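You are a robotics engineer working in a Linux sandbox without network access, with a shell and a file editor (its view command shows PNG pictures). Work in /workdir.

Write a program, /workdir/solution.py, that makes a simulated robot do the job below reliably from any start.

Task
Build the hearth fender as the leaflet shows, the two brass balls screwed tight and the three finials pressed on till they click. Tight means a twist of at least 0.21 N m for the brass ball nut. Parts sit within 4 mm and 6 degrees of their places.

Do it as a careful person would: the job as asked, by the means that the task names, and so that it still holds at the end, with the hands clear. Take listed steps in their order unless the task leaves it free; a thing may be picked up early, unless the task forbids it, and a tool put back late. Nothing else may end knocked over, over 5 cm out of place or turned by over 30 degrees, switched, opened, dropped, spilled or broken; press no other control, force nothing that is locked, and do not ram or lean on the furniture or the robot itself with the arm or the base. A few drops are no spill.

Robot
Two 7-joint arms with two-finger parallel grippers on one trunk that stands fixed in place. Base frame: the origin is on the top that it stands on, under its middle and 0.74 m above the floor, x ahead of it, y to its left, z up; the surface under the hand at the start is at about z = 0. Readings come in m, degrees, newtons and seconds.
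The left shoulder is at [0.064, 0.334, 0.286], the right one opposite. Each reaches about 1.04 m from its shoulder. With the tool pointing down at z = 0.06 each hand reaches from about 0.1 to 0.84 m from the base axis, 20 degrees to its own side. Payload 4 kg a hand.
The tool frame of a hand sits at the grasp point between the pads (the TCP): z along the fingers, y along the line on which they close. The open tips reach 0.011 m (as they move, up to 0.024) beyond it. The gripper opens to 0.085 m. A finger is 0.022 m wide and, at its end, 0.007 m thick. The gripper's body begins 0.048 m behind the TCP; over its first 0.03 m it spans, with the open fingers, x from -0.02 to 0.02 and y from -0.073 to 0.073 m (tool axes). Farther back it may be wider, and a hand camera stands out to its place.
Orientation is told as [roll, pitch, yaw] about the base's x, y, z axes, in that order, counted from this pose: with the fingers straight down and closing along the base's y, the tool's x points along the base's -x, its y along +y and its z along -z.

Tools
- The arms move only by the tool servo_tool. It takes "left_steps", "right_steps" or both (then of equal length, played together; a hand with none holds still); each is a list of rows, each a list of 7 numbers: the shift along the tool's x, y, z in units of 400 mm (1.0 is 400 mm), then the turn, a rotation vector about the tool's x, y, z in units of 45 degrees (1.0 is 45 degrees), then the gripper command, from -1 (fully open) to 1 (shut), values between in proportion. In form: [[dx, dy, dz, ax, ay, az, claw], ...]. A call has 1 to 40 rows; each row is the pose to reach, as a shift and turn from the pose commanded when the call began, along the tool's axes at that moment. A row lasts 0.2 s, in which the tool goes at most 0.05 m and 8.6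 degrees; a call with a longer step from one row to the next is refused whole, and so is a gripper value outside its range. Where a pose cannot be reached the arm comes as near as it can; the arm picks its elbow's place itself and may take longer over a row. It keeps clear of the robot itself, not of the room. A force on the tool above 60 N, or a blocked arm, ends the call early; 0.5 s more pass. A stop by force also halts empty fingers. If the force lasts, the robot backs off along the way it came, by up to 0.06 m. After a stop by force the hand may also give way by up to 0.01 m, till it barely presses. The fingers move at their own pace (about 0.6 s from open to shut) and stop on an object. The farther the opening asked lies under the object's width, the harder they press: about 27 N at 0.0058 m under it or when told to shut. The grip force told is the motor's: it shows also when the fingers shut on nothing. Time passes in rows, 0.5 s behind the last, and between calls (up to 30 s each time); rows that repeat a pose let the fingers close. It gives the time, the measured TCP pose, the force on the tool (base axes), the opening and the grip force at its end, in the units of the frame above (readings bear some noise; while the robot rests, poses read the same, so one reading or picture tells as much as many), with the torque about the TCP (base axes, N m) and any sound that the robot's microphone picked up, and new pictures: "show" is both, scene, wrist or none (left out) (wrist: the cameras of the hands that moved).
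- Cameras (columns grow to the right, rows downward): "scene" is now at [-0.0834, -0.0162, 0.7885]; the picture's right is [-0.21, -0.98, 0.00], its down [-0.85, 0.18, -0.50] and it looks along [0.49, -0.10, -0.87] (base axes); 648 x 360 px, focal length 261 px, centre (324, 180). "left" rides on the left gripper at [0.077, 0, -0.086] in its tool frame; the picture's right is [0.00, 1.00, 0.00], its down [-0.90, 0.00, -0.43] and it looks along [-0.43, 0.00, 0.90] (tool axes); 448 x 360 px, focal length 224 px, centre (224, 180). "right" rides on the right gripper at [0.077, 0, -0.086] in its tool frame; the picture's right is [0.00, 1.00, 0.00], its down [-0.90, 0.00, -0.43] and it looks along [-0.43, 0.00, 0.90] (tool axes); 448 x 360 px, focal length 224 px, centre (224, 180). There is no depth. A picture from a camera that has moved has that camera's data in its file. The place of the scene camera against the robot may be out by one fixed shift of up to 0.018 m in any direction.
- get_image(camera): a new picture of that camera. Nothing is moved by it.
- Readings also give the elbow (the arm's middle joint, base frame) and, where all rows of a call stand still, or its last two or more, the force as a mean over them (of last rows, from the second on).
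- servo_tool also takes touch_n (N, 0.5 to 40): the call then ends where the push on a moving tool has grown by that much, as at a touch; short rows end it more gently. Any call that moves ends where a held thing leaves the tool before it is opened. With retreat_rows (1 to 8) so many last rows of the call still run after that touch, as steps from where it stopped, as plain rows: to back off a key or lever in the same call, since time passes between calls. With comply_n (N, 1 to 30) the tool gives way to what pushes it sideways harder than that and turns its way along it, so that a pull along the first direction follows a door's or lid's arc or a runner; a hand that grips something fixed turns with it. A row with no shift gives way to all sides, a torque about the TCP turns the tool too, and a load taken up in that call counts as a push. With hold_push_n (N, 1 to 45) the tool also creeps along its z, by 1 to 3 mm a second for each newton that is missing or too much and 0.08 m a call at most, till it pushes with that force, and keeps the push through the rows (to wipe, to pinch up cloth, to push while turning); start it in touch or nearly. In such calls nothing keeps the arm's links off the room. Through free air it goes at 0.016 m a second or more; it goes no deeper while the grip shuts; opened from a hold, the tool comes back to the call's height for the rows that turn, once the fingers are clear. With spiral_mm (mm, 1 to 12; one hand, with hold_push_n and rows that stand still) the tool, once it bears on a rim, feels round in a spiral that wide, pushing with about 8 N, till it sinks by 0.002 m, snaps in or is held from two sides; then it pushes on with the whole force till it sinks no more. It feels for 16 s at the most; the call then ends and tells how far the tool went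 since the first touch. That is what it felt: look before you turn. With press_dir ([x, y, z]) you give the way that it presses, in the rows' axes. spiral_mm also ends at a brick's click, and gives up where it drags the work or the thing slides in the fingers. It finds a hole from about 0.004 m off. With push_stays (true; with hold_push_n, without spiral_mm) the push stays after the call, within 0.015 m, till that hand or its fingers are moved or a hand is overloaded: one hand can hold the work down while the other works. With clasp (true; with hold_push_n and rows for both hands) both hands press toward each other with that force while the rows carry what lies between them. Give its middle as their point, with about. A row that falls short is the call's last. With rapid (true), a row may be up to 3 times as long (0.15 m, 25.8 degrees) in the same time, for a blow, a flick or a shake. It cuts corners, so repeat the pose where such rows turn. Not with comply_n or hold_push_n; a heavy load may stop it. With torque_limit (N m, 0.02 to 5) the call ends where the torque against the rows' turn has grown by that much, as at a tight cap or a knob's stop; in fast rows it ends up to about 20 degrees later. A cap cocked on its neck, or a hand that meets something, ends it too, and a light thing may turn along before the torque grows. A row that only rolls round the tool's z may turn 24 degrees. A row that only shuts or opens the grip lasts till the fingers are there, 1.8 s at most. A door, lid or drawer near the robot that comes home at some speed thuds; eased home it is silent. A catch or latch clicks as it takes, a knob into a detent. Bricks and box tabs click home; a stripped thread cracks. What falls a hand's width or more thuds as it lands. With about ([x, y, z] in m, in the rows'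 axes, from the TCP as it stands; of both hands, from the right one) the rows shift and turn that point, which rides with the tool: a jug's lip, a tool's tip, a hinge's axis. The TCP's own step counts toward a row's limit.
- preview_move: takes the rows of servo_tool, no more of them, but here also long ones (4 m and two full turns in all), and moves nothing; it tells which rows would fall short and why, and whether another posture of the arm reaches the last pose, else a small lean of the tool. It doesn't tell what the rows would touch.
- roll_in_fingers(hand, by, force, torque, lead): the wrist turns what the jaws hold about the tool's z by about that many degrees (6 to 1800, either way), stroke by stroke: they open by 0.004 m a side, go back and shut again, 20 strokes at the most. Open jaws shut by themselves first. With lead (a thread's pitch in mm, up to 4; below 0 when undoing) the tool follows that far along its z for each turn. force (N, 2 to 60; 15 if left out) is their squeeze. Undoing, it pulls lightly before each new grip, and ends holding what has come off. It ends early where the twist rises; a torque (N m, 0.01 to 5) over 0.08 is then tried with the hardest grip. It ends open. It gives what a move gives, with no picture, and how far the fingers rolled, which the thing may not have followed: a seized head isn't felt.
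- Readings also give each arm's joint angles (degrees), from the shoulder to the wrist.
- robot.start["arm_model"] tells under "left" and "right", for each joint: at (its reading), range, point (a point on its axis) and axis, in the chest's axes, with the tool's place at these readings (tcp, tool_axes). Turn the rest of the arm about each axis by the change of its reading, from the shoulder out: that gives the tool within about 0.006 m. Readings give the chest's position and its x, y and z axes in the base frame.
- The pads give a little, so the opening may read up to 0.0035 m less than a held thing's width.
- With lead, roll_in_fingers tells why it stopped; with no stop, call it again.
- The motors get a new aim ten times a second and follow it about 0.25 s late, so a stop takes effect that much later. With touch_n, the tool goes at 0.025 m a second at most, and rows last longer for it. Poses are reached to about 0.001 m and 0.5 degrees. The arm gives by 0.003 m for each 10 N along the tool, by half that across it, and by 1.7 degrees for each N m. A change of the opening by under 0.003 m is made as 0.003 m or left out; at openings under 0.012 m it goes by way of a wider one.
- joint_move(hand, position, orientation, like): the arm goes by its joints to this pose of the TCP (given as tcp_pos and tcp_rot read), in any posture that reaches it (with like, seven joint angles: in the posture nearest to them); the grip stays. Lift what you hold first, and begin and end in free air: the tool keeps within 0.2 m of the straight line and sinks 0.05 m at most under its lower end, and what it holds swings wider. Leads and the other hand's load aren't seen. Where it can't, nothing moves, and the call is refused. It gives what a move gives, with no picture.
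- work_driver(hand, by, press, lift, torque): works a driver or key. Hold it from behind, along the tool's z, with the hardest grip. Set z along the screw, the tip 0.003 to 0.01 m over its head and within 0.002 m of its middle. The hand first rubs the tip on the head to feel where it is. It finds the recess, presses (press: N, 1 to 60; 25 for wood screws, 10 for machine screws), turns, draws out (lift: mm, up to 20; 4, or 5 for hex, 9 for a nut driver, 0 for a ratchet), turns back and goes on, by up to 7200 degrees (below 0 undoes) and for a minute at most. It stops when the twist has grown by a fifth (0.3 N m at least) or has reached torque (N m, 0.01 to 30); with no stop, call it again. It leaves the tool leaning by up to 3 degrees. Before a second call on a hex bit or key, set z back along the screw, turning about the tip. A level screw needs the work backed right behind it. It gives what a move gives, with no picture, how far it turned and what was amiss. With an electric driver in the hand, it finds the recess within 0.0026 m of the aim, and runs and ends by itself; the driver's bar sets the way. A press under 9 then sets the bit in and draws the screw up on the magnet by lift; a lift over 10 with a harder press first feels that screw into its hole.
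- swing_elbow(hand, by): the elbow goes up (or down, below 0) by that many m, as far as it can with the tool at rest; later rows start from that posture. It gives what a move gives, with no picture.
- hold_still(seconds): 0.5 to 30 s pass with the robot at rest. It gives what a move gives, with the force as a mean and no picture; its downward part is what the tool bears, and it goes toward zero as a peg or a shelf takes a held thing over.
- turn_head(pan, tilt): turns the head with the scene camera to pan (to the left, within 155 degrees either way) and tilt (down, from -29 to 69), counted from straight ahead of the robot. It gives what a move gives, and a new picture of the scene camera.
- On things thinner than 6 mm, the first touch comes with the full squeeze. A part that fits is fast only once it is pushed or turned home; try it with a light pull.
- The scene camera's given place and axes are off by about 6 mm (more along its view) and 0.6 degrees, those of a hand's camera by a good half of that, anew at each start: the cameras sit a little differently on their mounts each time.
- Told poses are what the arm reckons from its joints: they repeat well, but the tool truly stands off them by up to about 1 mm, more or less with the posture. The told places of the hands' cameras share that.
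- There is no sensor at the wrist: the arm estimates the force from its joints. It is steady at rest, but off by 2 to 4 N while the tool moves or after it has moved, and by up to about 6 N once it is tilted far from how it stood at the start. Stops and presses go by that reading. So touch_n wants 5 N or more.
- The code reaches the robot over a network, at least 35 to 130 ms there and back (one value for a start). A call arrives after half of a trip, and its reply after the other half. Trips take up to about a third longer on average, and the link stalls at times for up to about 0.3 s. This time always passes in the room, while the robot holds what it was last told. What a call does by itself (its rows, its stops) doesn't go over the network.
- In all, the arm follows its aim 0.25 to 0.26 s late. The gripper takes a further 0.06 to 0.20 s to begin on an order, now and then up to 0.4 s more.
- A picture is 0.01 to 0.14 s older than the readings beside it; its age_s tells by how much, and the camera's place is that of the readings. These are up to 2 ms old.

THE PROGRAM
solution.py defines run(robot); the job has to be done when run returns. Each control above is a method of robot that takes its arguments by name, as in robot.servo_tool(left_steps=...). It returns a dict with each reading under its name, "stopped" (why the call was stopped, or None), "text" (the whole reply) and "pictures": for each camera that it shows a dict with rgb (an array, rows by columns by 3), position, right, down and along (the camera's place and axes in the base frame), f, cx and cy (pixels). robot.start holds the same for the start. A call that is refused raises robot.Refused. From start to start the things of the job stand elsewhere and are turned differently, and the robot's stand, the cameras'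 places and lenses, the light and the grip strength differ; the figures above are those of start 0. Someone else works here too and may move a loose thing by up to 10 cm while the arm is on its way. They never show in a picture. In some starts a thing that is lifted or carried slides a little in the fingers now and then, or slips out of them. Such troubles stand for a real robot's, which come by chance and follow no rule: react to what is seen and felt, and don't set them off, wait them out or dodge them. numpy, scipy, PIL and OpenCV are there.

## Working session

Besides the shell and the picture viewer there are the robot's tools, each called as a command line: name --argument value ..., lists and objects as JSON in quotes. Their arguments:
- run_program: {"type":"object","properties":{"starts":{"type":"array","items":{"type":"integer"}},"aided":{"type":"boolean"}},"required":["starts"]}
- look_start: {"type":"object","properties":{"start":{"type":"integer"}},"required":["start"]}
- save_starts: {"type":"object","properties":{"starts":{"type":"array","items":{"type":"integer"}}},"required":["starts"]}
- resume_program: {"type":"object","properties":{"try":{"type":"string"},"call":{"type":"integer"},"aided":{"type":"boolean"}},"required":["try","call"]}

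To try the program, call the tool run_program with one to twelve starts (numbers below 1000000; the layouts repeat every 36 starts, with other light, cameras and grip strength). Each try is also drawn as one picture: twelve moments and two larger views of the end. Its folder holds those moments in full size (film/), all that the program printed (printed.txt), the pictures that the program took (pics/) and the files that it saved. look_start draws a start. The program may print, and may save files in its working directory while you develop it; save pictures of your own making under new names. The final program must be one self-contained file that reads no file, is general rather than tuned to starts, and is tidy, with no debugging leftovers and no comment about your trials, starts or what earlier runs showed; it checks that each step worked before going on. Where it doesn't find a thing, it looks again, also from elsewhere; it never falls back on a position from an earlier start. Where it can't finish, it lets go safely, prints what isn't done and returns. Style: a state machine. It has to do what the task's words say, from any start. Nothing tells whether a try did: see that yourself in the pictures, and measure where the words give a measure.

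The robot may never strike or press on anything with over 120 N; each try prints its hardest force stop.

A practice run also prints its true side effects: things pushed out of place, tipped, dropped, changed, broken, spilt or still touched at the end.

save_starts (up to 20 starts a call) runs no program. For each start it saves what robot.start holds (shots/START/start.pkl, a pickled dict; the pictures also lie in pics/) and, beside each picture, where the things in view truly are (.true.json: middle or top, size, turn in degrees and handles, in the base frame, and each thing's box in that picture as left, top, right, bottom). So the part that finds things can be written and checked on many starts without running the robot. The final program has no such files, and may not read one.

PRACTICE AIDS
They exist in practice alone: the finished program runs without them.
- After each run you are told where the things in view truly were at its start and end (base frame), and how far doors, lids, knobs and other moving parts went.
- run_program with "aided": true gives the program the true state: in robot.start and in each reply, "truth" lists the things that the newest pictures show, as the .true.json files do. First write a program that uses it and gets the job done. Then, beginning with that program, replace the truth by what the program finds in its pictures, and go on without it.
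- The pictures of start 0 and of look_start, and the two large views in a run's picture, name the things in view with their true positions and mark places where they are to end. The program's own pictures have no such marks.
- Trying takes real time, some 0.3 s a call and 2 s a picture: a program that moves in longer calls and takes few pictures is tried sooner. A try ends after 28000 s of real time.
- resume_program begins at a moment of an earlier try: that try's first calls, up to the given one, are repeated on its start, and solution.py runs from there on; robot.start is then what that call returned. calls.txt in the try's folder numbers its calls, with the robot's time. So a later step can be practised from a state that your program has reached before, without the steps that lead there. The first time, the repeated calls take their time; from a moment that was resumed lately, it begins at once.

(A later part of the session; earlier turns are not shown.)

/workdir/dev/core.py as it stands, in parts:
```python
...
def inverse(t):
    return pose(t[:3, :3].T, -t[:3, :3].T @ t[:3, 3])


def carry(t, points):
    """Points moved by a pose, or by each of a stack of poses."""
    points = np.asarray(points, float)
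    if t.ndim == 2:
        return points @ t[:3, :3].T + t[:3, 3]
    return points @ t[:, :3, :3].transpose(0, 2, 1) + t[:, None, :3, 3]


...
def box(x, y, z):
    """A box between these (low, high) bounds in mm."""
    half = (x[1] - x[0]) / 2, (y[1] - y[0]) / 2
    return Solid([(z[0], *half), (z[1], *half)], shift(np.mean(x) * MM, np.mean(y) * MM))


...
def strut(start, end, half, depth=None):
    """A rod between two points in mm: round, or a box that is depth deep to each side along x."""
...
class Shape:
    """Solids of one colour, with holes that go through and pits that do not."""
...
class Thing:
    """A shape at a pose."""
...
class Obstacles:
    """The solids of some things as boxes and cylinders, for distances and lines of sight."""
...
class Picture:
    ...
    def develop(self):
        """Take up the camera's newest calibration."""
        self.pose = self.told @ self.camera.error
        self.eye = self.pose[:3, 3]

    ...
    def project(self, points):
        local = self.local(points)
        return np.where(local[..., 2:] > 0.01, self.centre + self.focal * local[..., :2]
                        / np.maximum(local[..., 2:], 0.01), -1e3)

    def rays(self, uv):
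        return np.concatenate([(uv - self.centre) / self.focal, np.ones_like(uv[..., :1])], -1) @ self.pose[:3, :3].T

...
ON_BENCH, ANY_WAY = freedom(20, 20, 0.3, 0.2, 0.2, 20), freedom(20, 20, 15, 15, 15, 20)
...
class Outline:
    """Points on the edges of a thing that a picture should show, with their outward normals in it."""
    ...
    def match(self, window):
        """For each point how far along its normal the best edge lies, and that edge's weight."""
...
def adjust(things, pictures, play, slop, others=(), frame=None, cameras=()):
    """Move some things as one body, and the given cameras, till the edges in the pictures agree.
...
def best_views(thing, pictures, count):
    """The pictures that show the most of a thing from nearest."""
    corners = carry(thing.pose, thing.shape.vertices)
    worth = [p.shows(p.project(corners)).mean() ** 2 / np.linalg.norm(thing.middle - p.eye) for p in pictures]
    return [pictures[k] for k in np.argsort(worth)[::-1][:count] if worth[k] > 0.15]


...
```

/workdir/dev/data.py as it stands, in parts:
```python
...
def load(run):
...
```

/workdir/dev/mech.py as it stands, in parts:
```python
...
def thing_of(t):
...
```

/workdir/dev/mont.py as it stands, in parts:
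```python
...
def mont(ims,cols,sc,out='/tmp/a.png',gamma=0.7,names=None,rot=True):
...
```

```bash
cd /workdir; cat dev/collect.py dev/data.py dev/fake.py dev/truth.py dev/mont.py dev/short.sh dev/build.py; cat /tmp/w/t11.py; ls /tmp/w | head -100
```

```text
def run(robot):
    import pickle,time
    link=Link(robot); L,R=Arm(link,'left'),Arm(link,'right'); L.other,R.other=R,L
    truth={}; shots=[]
    def note(o):
        for t in o.get('truth',[]): truth[(t['name'],tuple(t['centre']))]=t
    def keep(cam,o):
        note(o); shots.append(dict(cam=cam,pic=o['pictures'][cam],reply={k:v for k,v in link.reply.items() if k not in('pictures','truth','text')}))
    note(robot.start)
    base=[t for t in truth.values() if t['name']=='fender base'][0]
    end=abs(np.cos(np.radians(base['yaw'])))>0.7
    back=-EY if end else EX; along=np.cross(back,EZ)
    lf=pose(np.column_stack([along,back,EZ]),np.array(base['centre'])*(1,1,0)+back*0.18)
    wall=np.append(back,0.45 if end else 0.8)
    slab=Thing(Shape('slab',None,[box((-1000,1500),(-1500,1500),(0,255))]),np.eye(4))
    for a in(L,R):
        print('park',a.travel(PARKED,Room(a,[slab],wall)),np.degrees(a.q).round())
    for pan in(-35,25): keep('scene',link.call('turn_head',pan=pan,tilt=58))
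    link.call('turn_head',pan=0,tilt=60)
    pts=[carry(lf,(u,v,0)) for i,u in enumerate((-0.52,-0.26,0,0.26,0.5)) for v in (0.02,-0.2,-0.42)[::1 if i%2 else -1]]
    pts=[p for p in pts if not(end and p[0]<-0.05)]
    t0=time.process_time()
    for a in(R,L):
        room=Room(a,[slab],wall)
        for p in pts:
            if (p[1]>0.0)!=(a is L): continue
            opts=[]
            for az in range(0,360,30):
              for el in(90,72,55):
                view=heading(az)*np.cos(np.radians(el))-EZ*np.sin(np.radians(el))
                down=heading(az)*np.sin(np.radians(el))+EZ*np.cos(np.radians(el))
                cam=aimed(view,np.cross(down,view),p-view*0.43/np.sin(np.radians(el)))@turn(EX,-16)
                tool=cam@inverse(CAMERA_MOUNT)
                if room.around(hand_shape(85).spheres,[tool])[0]<0.03: continue
                q,_,c=a.postures_along([tool],room)
                for qq,cc in zip(q,c): opts.append((cc+(90-el)/15+0.6*np.abs(qq-a.q).max()+abs(np.dot(heading(az),along)),az,el,qq))
            opts.sort(key=lambda o:o[0])
            for o in opts[:12:3]:
                if a.travel(o[3],room):
                    keep(a.side,link.ask('get_image',camera=a.side)); break
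                print('fail',p.round(2),o[:3])
            else: print('none',p.round(2))
        print('park',a.travel(PARKED,room))
    print('cpu',time.process_time()-t0,len(shots))
    pickle.dump(dict(shots=shots,truth=list(truth.values()),start={k:v for k,v in robot.start.items() if k!='pictures'}),open('data.pkl','wb'))
import sys; sys.path[:0]=['/workdir/dev']
import pickle,glob
from core import *
from mont import mont
class L0:
    def __init__(s,r): s.reply=r
def load(run):
    d=pickle.load(open(glob.glob(f'/workdir/runs/00[89]_start{run}/data.pkl')[0],'rb'))
    link=L0(d['start']); A=Arm(link,'left'),Arm(link,'right'); cams={k:Camera() for k in('left','right','scene')}; pics=[]
    for s in d['shots']:
        link.reply=s['reply']
        parts=A[0].body()+A[1].body()+[Thing(MAST,np.eye(4))]
        for a in A:
            if a.side==s['cam']: parts=[p for p in parts if not(p.shape.name=='hand' and np.allclose(p.pose,a.tool))]+[Thing(Shape('f',None,hand_shape(round(a.gap/MM)).solids[6:]+hand_shape(85).solids[:2]),a.tool)]
        p=Picture(s['pic'],cams[s['cam']],parts); p.camera.learn(p); p.name=s['cam']; pics.append(p)
    return d,pics,cams
def grey(v,lo,hi): return np.dstack([np.uint8(255*ramp(v,lo,hi))]*3)
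from truth import thing_of
def overlay(p,things,sc=3,box=None,others=None,gamma=0.6):
    im=np.uint8(255*(p.rgb/255)**gamma); im=cv2.resize(im,None,fx=sc,fy=sc,interpolation=cv2.INTER_CUBIC)
    for t in things:
        o=Outline(t,p,Obstacles([x for x in (others or things) if x is not t]))
        for (u,v),k in zip((p.project(carry(t.pose,o.points))+0.5)*sc-0.5,o.outer):
            cv2.circle(im,(int(u*4),int(v*4)),3,(255,0,0) if k else (0,255,0),-1,shift=2)
    if box is not None:
        c=(p.project(box[0])+.5)*sc; im=cv2.getRectSubPix(im,(box[1],box[2]),(float(round(c[0])),float(round(c[1]))))
    return im
def views(t,pics,n=4):
    v=[]
    for p in pics:
        if p.name=='scene': continue
        s=p.shows(p.project(carry(t.pose,t.shape.vertices))).mean()
        if s>0.6: v.append((np.linalg.norm(t.middle-p.eye)/s,len(v),p))
    return [x[2] for x in sorted(v)[:n]]
"""Kinematic stand-in for the robot, for testing planners offline."""
import pickle,numpy as np
import core
from core import *
class Fake:
    class Refused(Exception): pass
    def __init__(s,n):
        s.start=pickle.load(open(f'/workdir/shots/{n%36}/start.pkl','rb')); s.state=dict(s.start); s.state['stopped']=None; s.state['text']=''
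        ch=pose(np.array(s.start["chest axes"]).T, s.start["chest position"])
        s.ch={k:Chain(s.start['arm_model'][k],ch) for k in('left','right')}; s.calls=0
    def put(s,side,q):
        t=s.ch[side].forward(q[None])[0][0]; s.state=dict(s.state)
        s.state[side+'_joint angles']=np.degrees(q).tolist(); s.state[side+'_tcp_pos']=t[:3,3].tolist()
        s.state[side+'_tcp_rot']=Rotation.from_matrix(t[:3,:3]@TOOL_DOWN).as_euler('xyz',degrees=True).tolist()
    def joint_move(s,hand,position,orientation,like):
        q=np.radians(like); s.state['time']+=1+np.abs(np.degrees(q)-s.state[hand+'_joint angles']).max()/30; s.put(hand,q); s.calls+=1; return s.state
    def servo_tool(s,left_steps=None,right_steps=None,**k):
        for side,rows in(('left',left_steps),('right',right_steps)):
            if not rows: continue
            q=np.radians(s.state[side+'_joint angles'])[None]; t0=s.ch[side].forward(q)[0][0]
            for r in rows:
                t=t0@pose(Rotation.from_rotvec(np.array(r[3:6])*np.pi/4).as_matrix(),np.array(r[:3])*0.4)
                q,ok=s.ch[side].follow(q,t)
            s.put(side,q[0]); s.state[side+'_finger_gap']=max(0.012,(1-rows[-1][6])/2*FULL_GAP); s.state['time']+=0.5+0.2*len(rows)
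        s.calls+=1; return s.state
    def roll_in_fingers(s,**k): return dict(s.state,text="twist")
    def turn_head(s,**k): return s.state
    def preview_move(s,**k): return dict(text='every row is in reach')
    def get_image(s,camera): return dict(pictures={camera:None})
from core import *
SH={s.name:s for s in (BASE,POST,TWISTED,KNUCKLED,CHANNEL,BRASS,RING,NUT,FINIAL,RACK,RING_BLOCK)}
def thing_of(t):
    n=t['name']; c=np.array(t['centre'],float); yaw=t['yaw']; tilt=t['tilt']
    if n=='fender leaflet':
        p=shift(c[0],c[1],0)@turn(EZ,yaw)@shift(y=-0.0965); return Thing(LEAFLET_STAND,p)
    if n not in SH:
        s=np.array(t['size'])/2/MM
        return Thing(Shape(n,None,[box((-s[0],s[0]),(-s[1],s[1]),(-s[2],s[2]))]),shift(*c)@turn(EZ,yaw))
    sh=SH[n]; R=turn(EZ,yaw)
    if sh is RING: R=R@turn(EX,90) if t['foot_top_z'][1]>0.03 else R
    elif sh is FINIAL and tilt>30: R=turn(EZ,yaw+180)@turn(EY,tilt)
    elif sh in BARS and tilt>30: R=turn(EZ,yaw-90)@turn(EY,tilt)
    return Thing(sh,shift(*c)@R@shift(*-sh.middle))
import sys,pickle,cv2,numpy as np
def load(f):
    if f.endswith('.pkl'): return pickle.load(open(f,'rb'))['rgb']
    return cv2.imread(f)[:,:,::-1]
def mont(ims,cols,sc,out='/tmp/a.png',gamma=0.7,names=None,rot=True):
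    T=[]
    for i,im in enumerate(ims):
        if rot: im=im[::-1,::-1]
        im=(255*(im/255.)**gamma).astype(np.uint8)
        im=cv2.resize(im,None,fx=sc,fy=sc,interpolation=cv2.INTER_CUBIC)
        if names: cv2.putText(im,names[i],(5,18),0,0.6,(255,255,0),2)
        T.append(im)
    h=max(t.shape[0] for t in T); w=max(t.shape[1] for t in T)
    W=np.zeros((h*((len(T)+cols-1)//cols),w*cols,3),np.uint8)
    for i,t in enumerate(T): W[i//cols*h:i//cols*h+t.shape[0],i%cols*w:i%cols*w+t.shape[1]]=t
    cv2.imwrite(out,W[:,:,::-1])
if __name__=='__main__':
    fs=sys.argv[3:]
    mont([load(f) for f in fs],int(sys.argv[1]),float(sys.argv[2]),names=[f.split('/')[-1][:-4] for f in fs])
sed -e 's/left joints allow[^]]*]//g; s/right joints allow[^]]*]//g; s/np.float64//g; s/; the commanded pose now lies on the row.s line, as far along as the tool got//g; s/the force on the tool changed by as much as was asked/TOUCH/g' "$@"
import glob,sys
parts=[open(f).read().rstrip()+'\n' for f in sorted(glob.glob('/workdir/src/*.py'))]
text='\n\n'.join(parts)
open('/workdir/dev/core.py','w').write(text)
for extra in sys.argv[1:]: text+='\n\n'+open(extra).read()
open('/workdir/solution.py','w').write(text)
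import sys,time; sys.path[:0]=['/workdir/dev']
from data import *
import core
for run in map(int,sys.argv[1:]):
    d,pics,cams=load(run); T=[thing_of(t) for t in d['truth']]
    t0=time.process_time(); b=Bench(pics[:2]); W=pics[2:]
    lo,hi=np.array([-0.1,-0.9]),np.array([1.1,0.7])
    F=Field(W,b,lo,hi); known=discover(BASE,1,F,W,[],b,0.4)
    adjust(known,best_views(known[0],W,9),ON_BENCH,0.005,cameras=[cams['left'],cams['right']])
    for p in W: p.develop()
    F=Field(W,b,lo,hi); core.DEBUG.clear()
    for sh,n in((LEAFLET,2),(RACK,1),(RING_BLOCK,1),(CHANNEL,1),(BRASS,1),(KNUCKLED,1),(NUT,2),(RING,4),(FINIAL,3)):
        known+=discover(sh,n,F,W,known,b)
    print('==',run,b.wall.round(3),'cpu %.1f'%(time.process_time()-t0))
    for name,c in core.DEBUG:
        tr=[np.array(t['centre']) for t in d['truth'] if name in t['name']]
        print('  ',name[-12:].ljust(12),' '.join('%.2f:%.2f%s'%(*s,'(%d)'%(1000*min(np.linalg.norm(m-x) for x in tr)) if tr else '(%.2f,%.2f)'%tuple(m[:2])) for s,m in c))
    pickle.dump(([(t.shape.name,t.pose) for t in known],{k:c.error for k,c in cams.items()}),open(f'/tmp/w/known{run}.pkl','wb'))
01_pre.pkl
02_held.pkl
03_over.pkl
04_left.pkl
04_touch.pkl
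05_pre.pkl
05_rolled.pkl
06_held.pkl
06_left.pkl
07_over.pkl
07_pre.pkl
08_held.pkl
08_left.pkl
09_over.pkl
09_pre.pkl
10_held.pkl
10_touch.pkl
11_over.pkl
11_pushed.pkl
12_left.pkl
13_pre.pkl
14_held.pkl
15_over.pkl
16_left.pkl
17_pre.pkl
18_held.pkl
19_over.pkl
20_left.pkl
21_pre.pkl
22_held.pkl
23_over.pkl
24_left.pkl
25_pre.pkl
26_held.pkl
27_over.pkl
28_left.pkl
29_pre.pkl
30_held.pkl
31_over.pkl
32_left.pkl
33_pre.pkl
34_held.pkl
35_over.pkl
36_left.pkl
37_pre.pkl
38_held.pkl
39_over.pkl
40_left.pkl
known0.pkl
known13.pkl
known17.pkl
known28.pkl
known33.pkl
known5.pkl
known6.pkl
o1
o2
t.py
t10.py
t11.py
t12.py
t2.py
t3.py
t4.py
t5.py
t6.py
t7.py
t8.py
t9.py
```

View /workdir/start0/pics/000_scene.png

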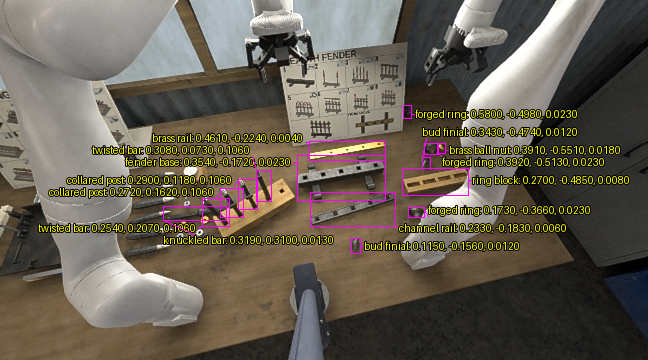

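```bash
cd /workdir; cat > /tmp/w/v1.py <<'E'
import sys; sys.path[:0]=['/workdir/dev']
from data import *
d,pics,cams=load(int(sys.argv[1]))
mont([np.uint8(p.rgb) for p in pics[2:]],4,1.0,rot=False,names=[str(i+2) for i in range(len(pics)-2)])
for t in d['truth']: print(t['name'],t['centre'],t['size'],t['yaw'],t['tilt'])
E
python3 dev/build.py; python3 /tmp/w/v1.py 0
```

```text
fender base [0.354, -0.172, 0.023] [0.29, 0.138, 0.046] -91.0 0
collared post [0.272, 0.162, 0.106] [0.022, 0.022, 0.196] -68.0 0
twisted bar [0.254, 0.207, 0.106] [0.015, 0.015, 0.197] -68.0 0
knuckled bar [0.319, 0.31, 0.013] [0.03, 0.03, 0.197] -32.0 95
twisted bar [0.308, 0.073, 0.106] [0.015, 0.015, 0.197] -68.0 0
collared post [0.29, 0.118, 0.106] [0.022, 0.022, 0.196] -68.0 0
channel rail [0.233, -0.183, 0.006] [0.28, 0.026, 0.012] -84.0 0
brass rail [0.461, -0.224, 0.004] [0.28, 0.024, 0.008] -90.0 0
forged ring [0.173, -0.366, 0.023] [0.047, 0.012, 0.046] -121.0 0
forged ring [0.345, -0.652, 0.023] [0.047, 0.012, 0.046] -22.0 0
forged ring [0.58, -0.498, 0.023] [0.047, 0.012, 0.046] -2.0 0
forged ring [0.392, -0.513, 0.023] [0.047, 0.012, 0.046] -112.0 11
bud finial [0.115, -0.156, 0.012] [0.024, 0.024, 0.042] -26.0 89
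bud finial [0.343, -0.474, 0.012] [0.024, 0.024, 0.042] -44.0 89
brass ball nut [0.391, -0.551, 0.018] [0.031, 0.031, 0.035] -96.0 0
ring block [0.27, -0.485, 0.008] [0.224, 0.05, 0.016] -90.0 0
bud finial [0.192, -0.531, 0.012] [0.024, 0.024, 0.042] -104.0 89
fender leaflet [0.61, -0.247, 0.133] [0.42, 0.193, 0.265] -92.0 0
brass ball nut [0.195, -0.644, 0.018] [0.031, 0.031, 0.035] 106.0 0
```

View /tmp/a.png

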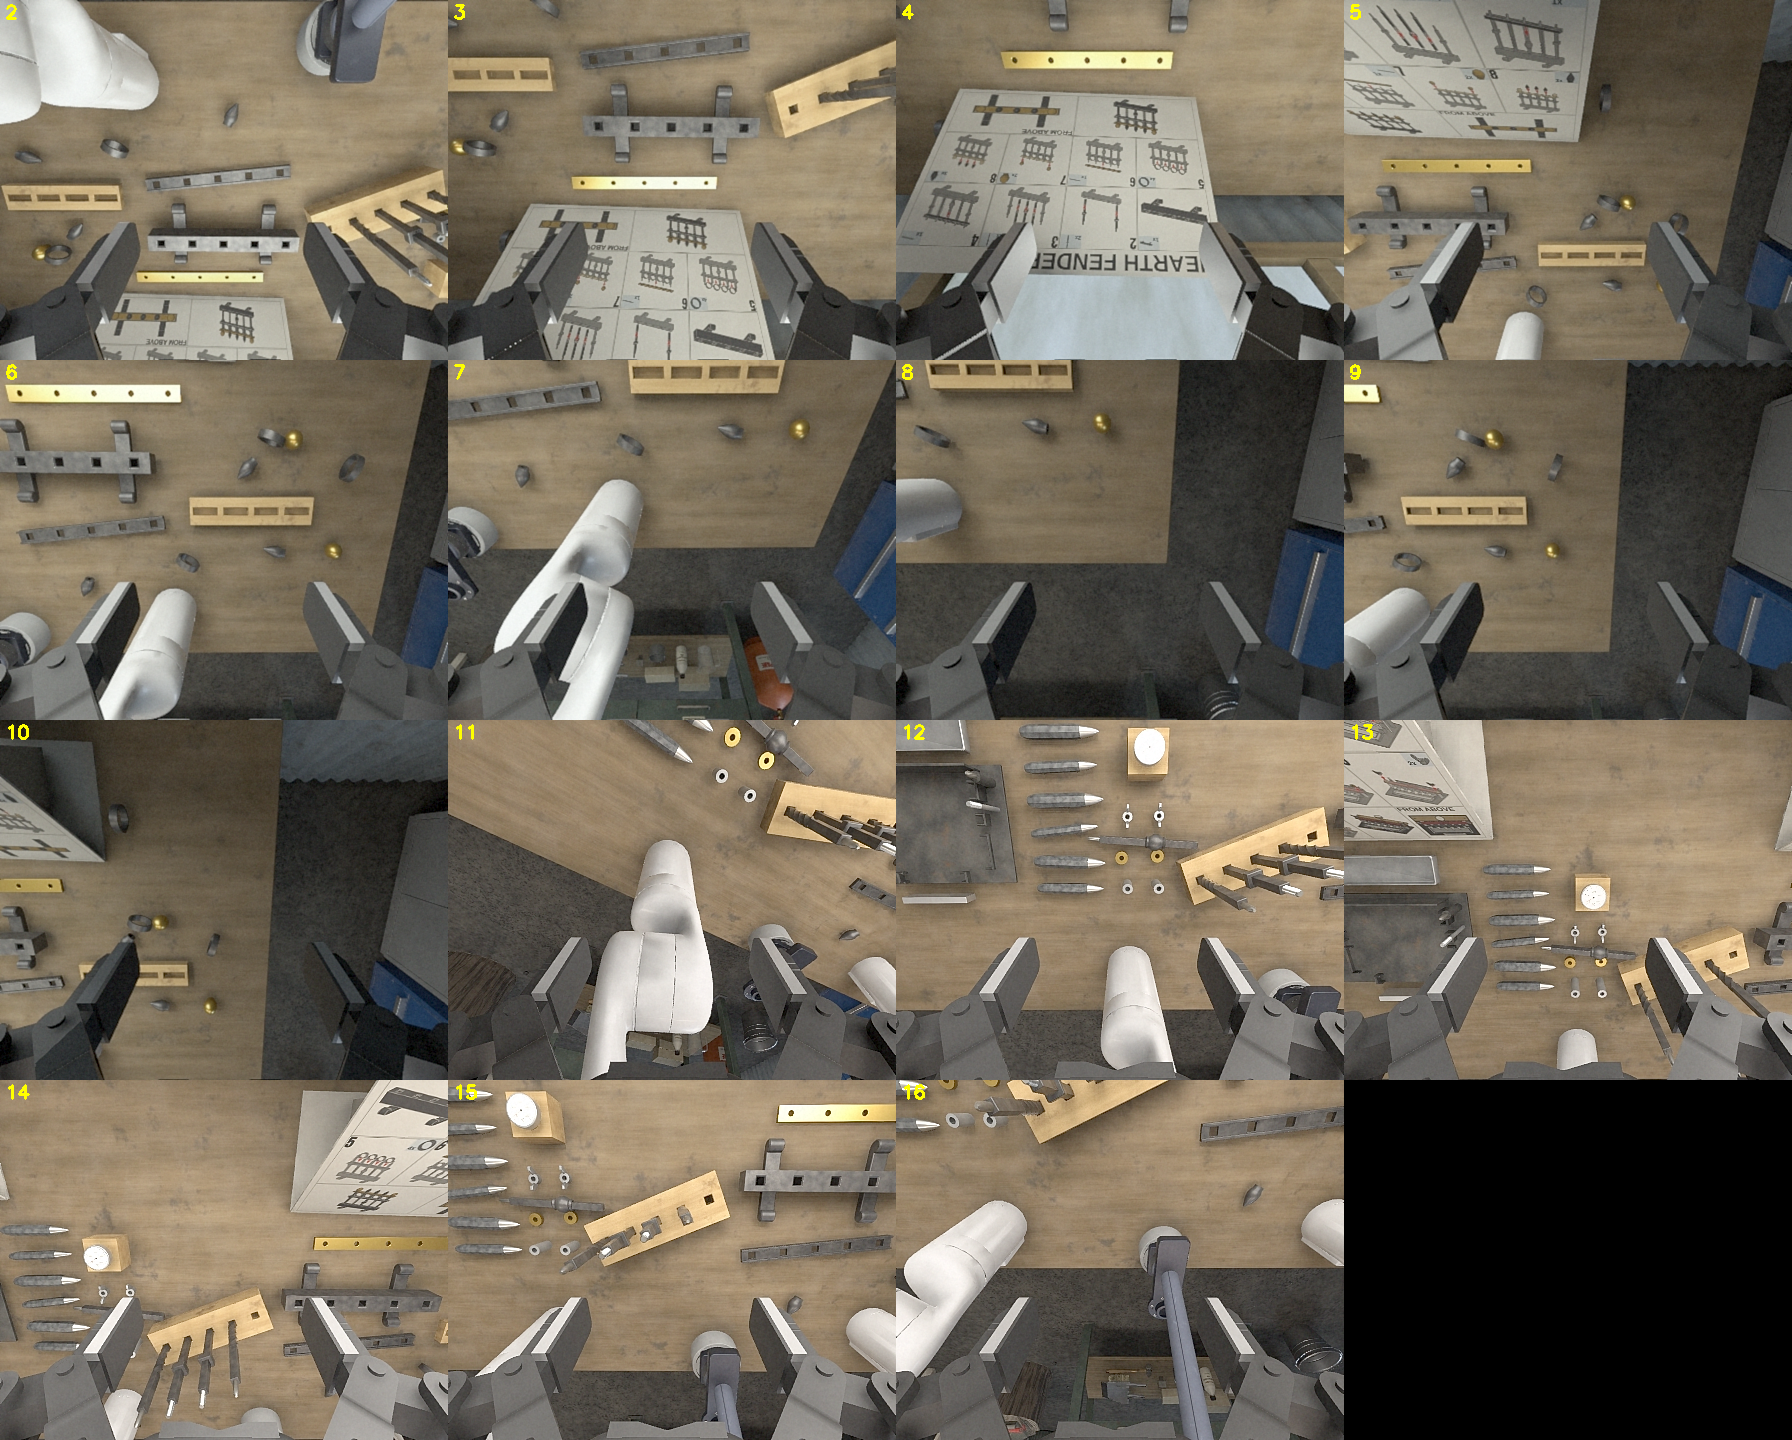

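```bash
cd /workdir; cat > /tmp/w/v2.py <<'E'
import sys; sys.path[:0]=['/workdir/dev']
from data import *
d,pics,cams=load(0)
t=[t for t in d['truth'] if 'leaflet' in t['name']][0]
LF=Shape("leaflet","iron",[strut((0,1,0),(0,136,264),1,210),strut((0,192,0),(0,136,264),1,210),box((-210,210),(0,193),(0,1))])
th=Thing(LF,thing_of(t).pose)
ims=[]
for k in (4,5,10,14):
    p=pics[k]; im=np.uint8(255*(p.rgb/255)**0.6); im=cv2.resize(im,None,fx=1.5,fy=1.5)
    for s in LF.solids:
        for a,b in s.creases:
            P=carry(th.pose,s.vertices[[a,b]]); P=P[0]+np.linspace(0,1,30)[:,None]*(P[1]-P[0])
            for u,v in p.project(P)*1.5: cv2.circle(im,(int(u),int(v)),1,(255,0,0),-1)
    ims.append(im)
mont(ims,2,1,rot=False,gamma=1)
E
python3 /tmp/w/v2.py
```

```text
(no output)
```

View /tmp/a.png

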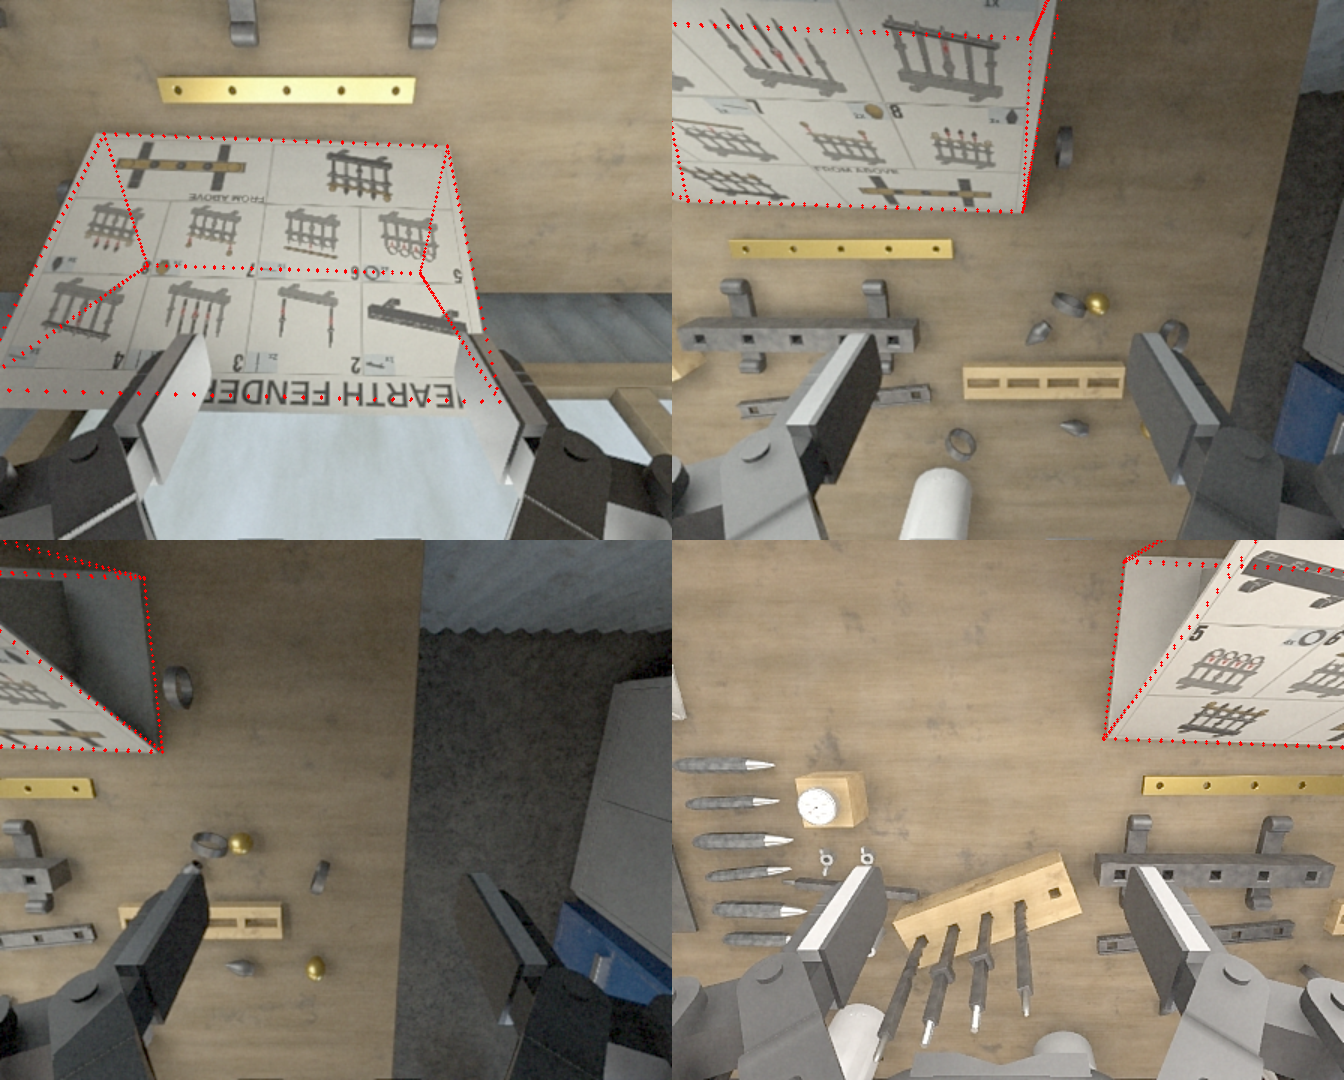

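```bash
cd /workdir; cat > /tmp/w/v3.py <<'E'
import sys; sys.path[:0]=['/workdir/dev']
from data import *
for run in (0,5,17,28):
    d,pics,cams=load(run)
    K,E=pickle.load(open(f'/tmp/w/known{run}.pkl','rb'))
    for k in cams: cams[k].error=E[k]
    for p in pics: p.develop()
    t=[t for t in d['truth'] if 'fender leaflet' in t['name']]
    if not t: continue
    t=t[0]; res=[]
    for lean in (62,64,66,68,70):
      for L in (290,297,304):
        y,z=L*np.cos(np.radians(lean)),L*np.sin(np.radians(lean))
        LF=Shape("leaflet","iron",[strut((0,1,0),(0,1+y,z),0.7,210),box((-210,210),(0,193),(0,1))])
        th=Thing(LF,thing_of(t).pose); V=best_views(th,pics[2:],7)
        adjust([th],V,ON_BENCH,0.005)
        s=0
        for p in V:
            o=Outline(th,p,Obstacles([])); m,w=o.match(1.0); s+=np.sum(w*np.exp(-m**2)*o.outer)/max(1,o.outer.sum())
        res.append((round(s,2),lean,L,(inverse(thing_of(t).pose)@th.pose)[:2,3].round(4)))
    print(run,t['size'],sorted(res,key=lambda r:-r[0])[:4])
E
python3 /tmp/w/v3.py
```

```text
0 [0.42, 0.193, 0.265] [(np.float64(2.92), 62, 304, array([0.0004, 0.0002])), (np.float64(2.89), 62, 290, array([0.0004, 0.0002])), (np.float64(2.87), 62, 297, array([0.0005, 0.0002])), (np.float64(2.77), 64, 297, array([-0.    ,  0.0003]))]
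```

```bash
cd /workdir; cat > /tmp/w/v3.py <<'E'
import sys; sys.path[:0]=['/workdir/dev']
from data import *
run=0
d,pics,cams=load(run)
K,E=pickle.load(open(f'/tmp/w/known{run}.pkl','rb'))
for k in cams: cams[k].error=E[k]
for p in pics: p.develop()
t=[t for t in d['truth'] if 'fender leaflet' in t['name']][0]
P0=thing_of(t).pose
# side edge points: for picture k and column/row picks, intersect the ray with the plane x=+-0.21 of the leaflet
def hit(k,uv,x):
    p=pics[k]; r=p.rays(np.array(uv,float)/1.5)@P0[:3,:3]; e=carry(inverse(P0),p.eye); return (e+r*(x-e[0])/r[0]).round(3)
print(hit(5,(1057-672,2),0.21),hit(5,(1024-672,212),0.21),hit(10,(2,622-540),0.21),hit(10,(163,751-540),0.21),hit(14,(1250-672,1),-0.21),hit(14,(1105-672,741-540),-0.21))
p=pics[4]
for uv in ((100,409),(400,414)):
    r=p.rays(np.array(uv,float)/1.5)@P0[:3,:3]; e=carry(inverse(P0),p.eye); print(e.round(3),(e+r*(0.265-e[2])/r[2]).round(3))
E
python3 /tmp/w/v3.py
```

```text
[0.21  0.126 0.237] [0.21  0.006 0.049] [0.21  0.105 0.179] [ 0.21 -0.   -0.01] [-0.21   0.119  0.215] [-0.21  -0.005 -0.004]
[-0.071 -0.099  0.424] [0.11  0.151 0.265]
[-0.071 -0.099  0.424] [-0.131  0.149  0.265]
```

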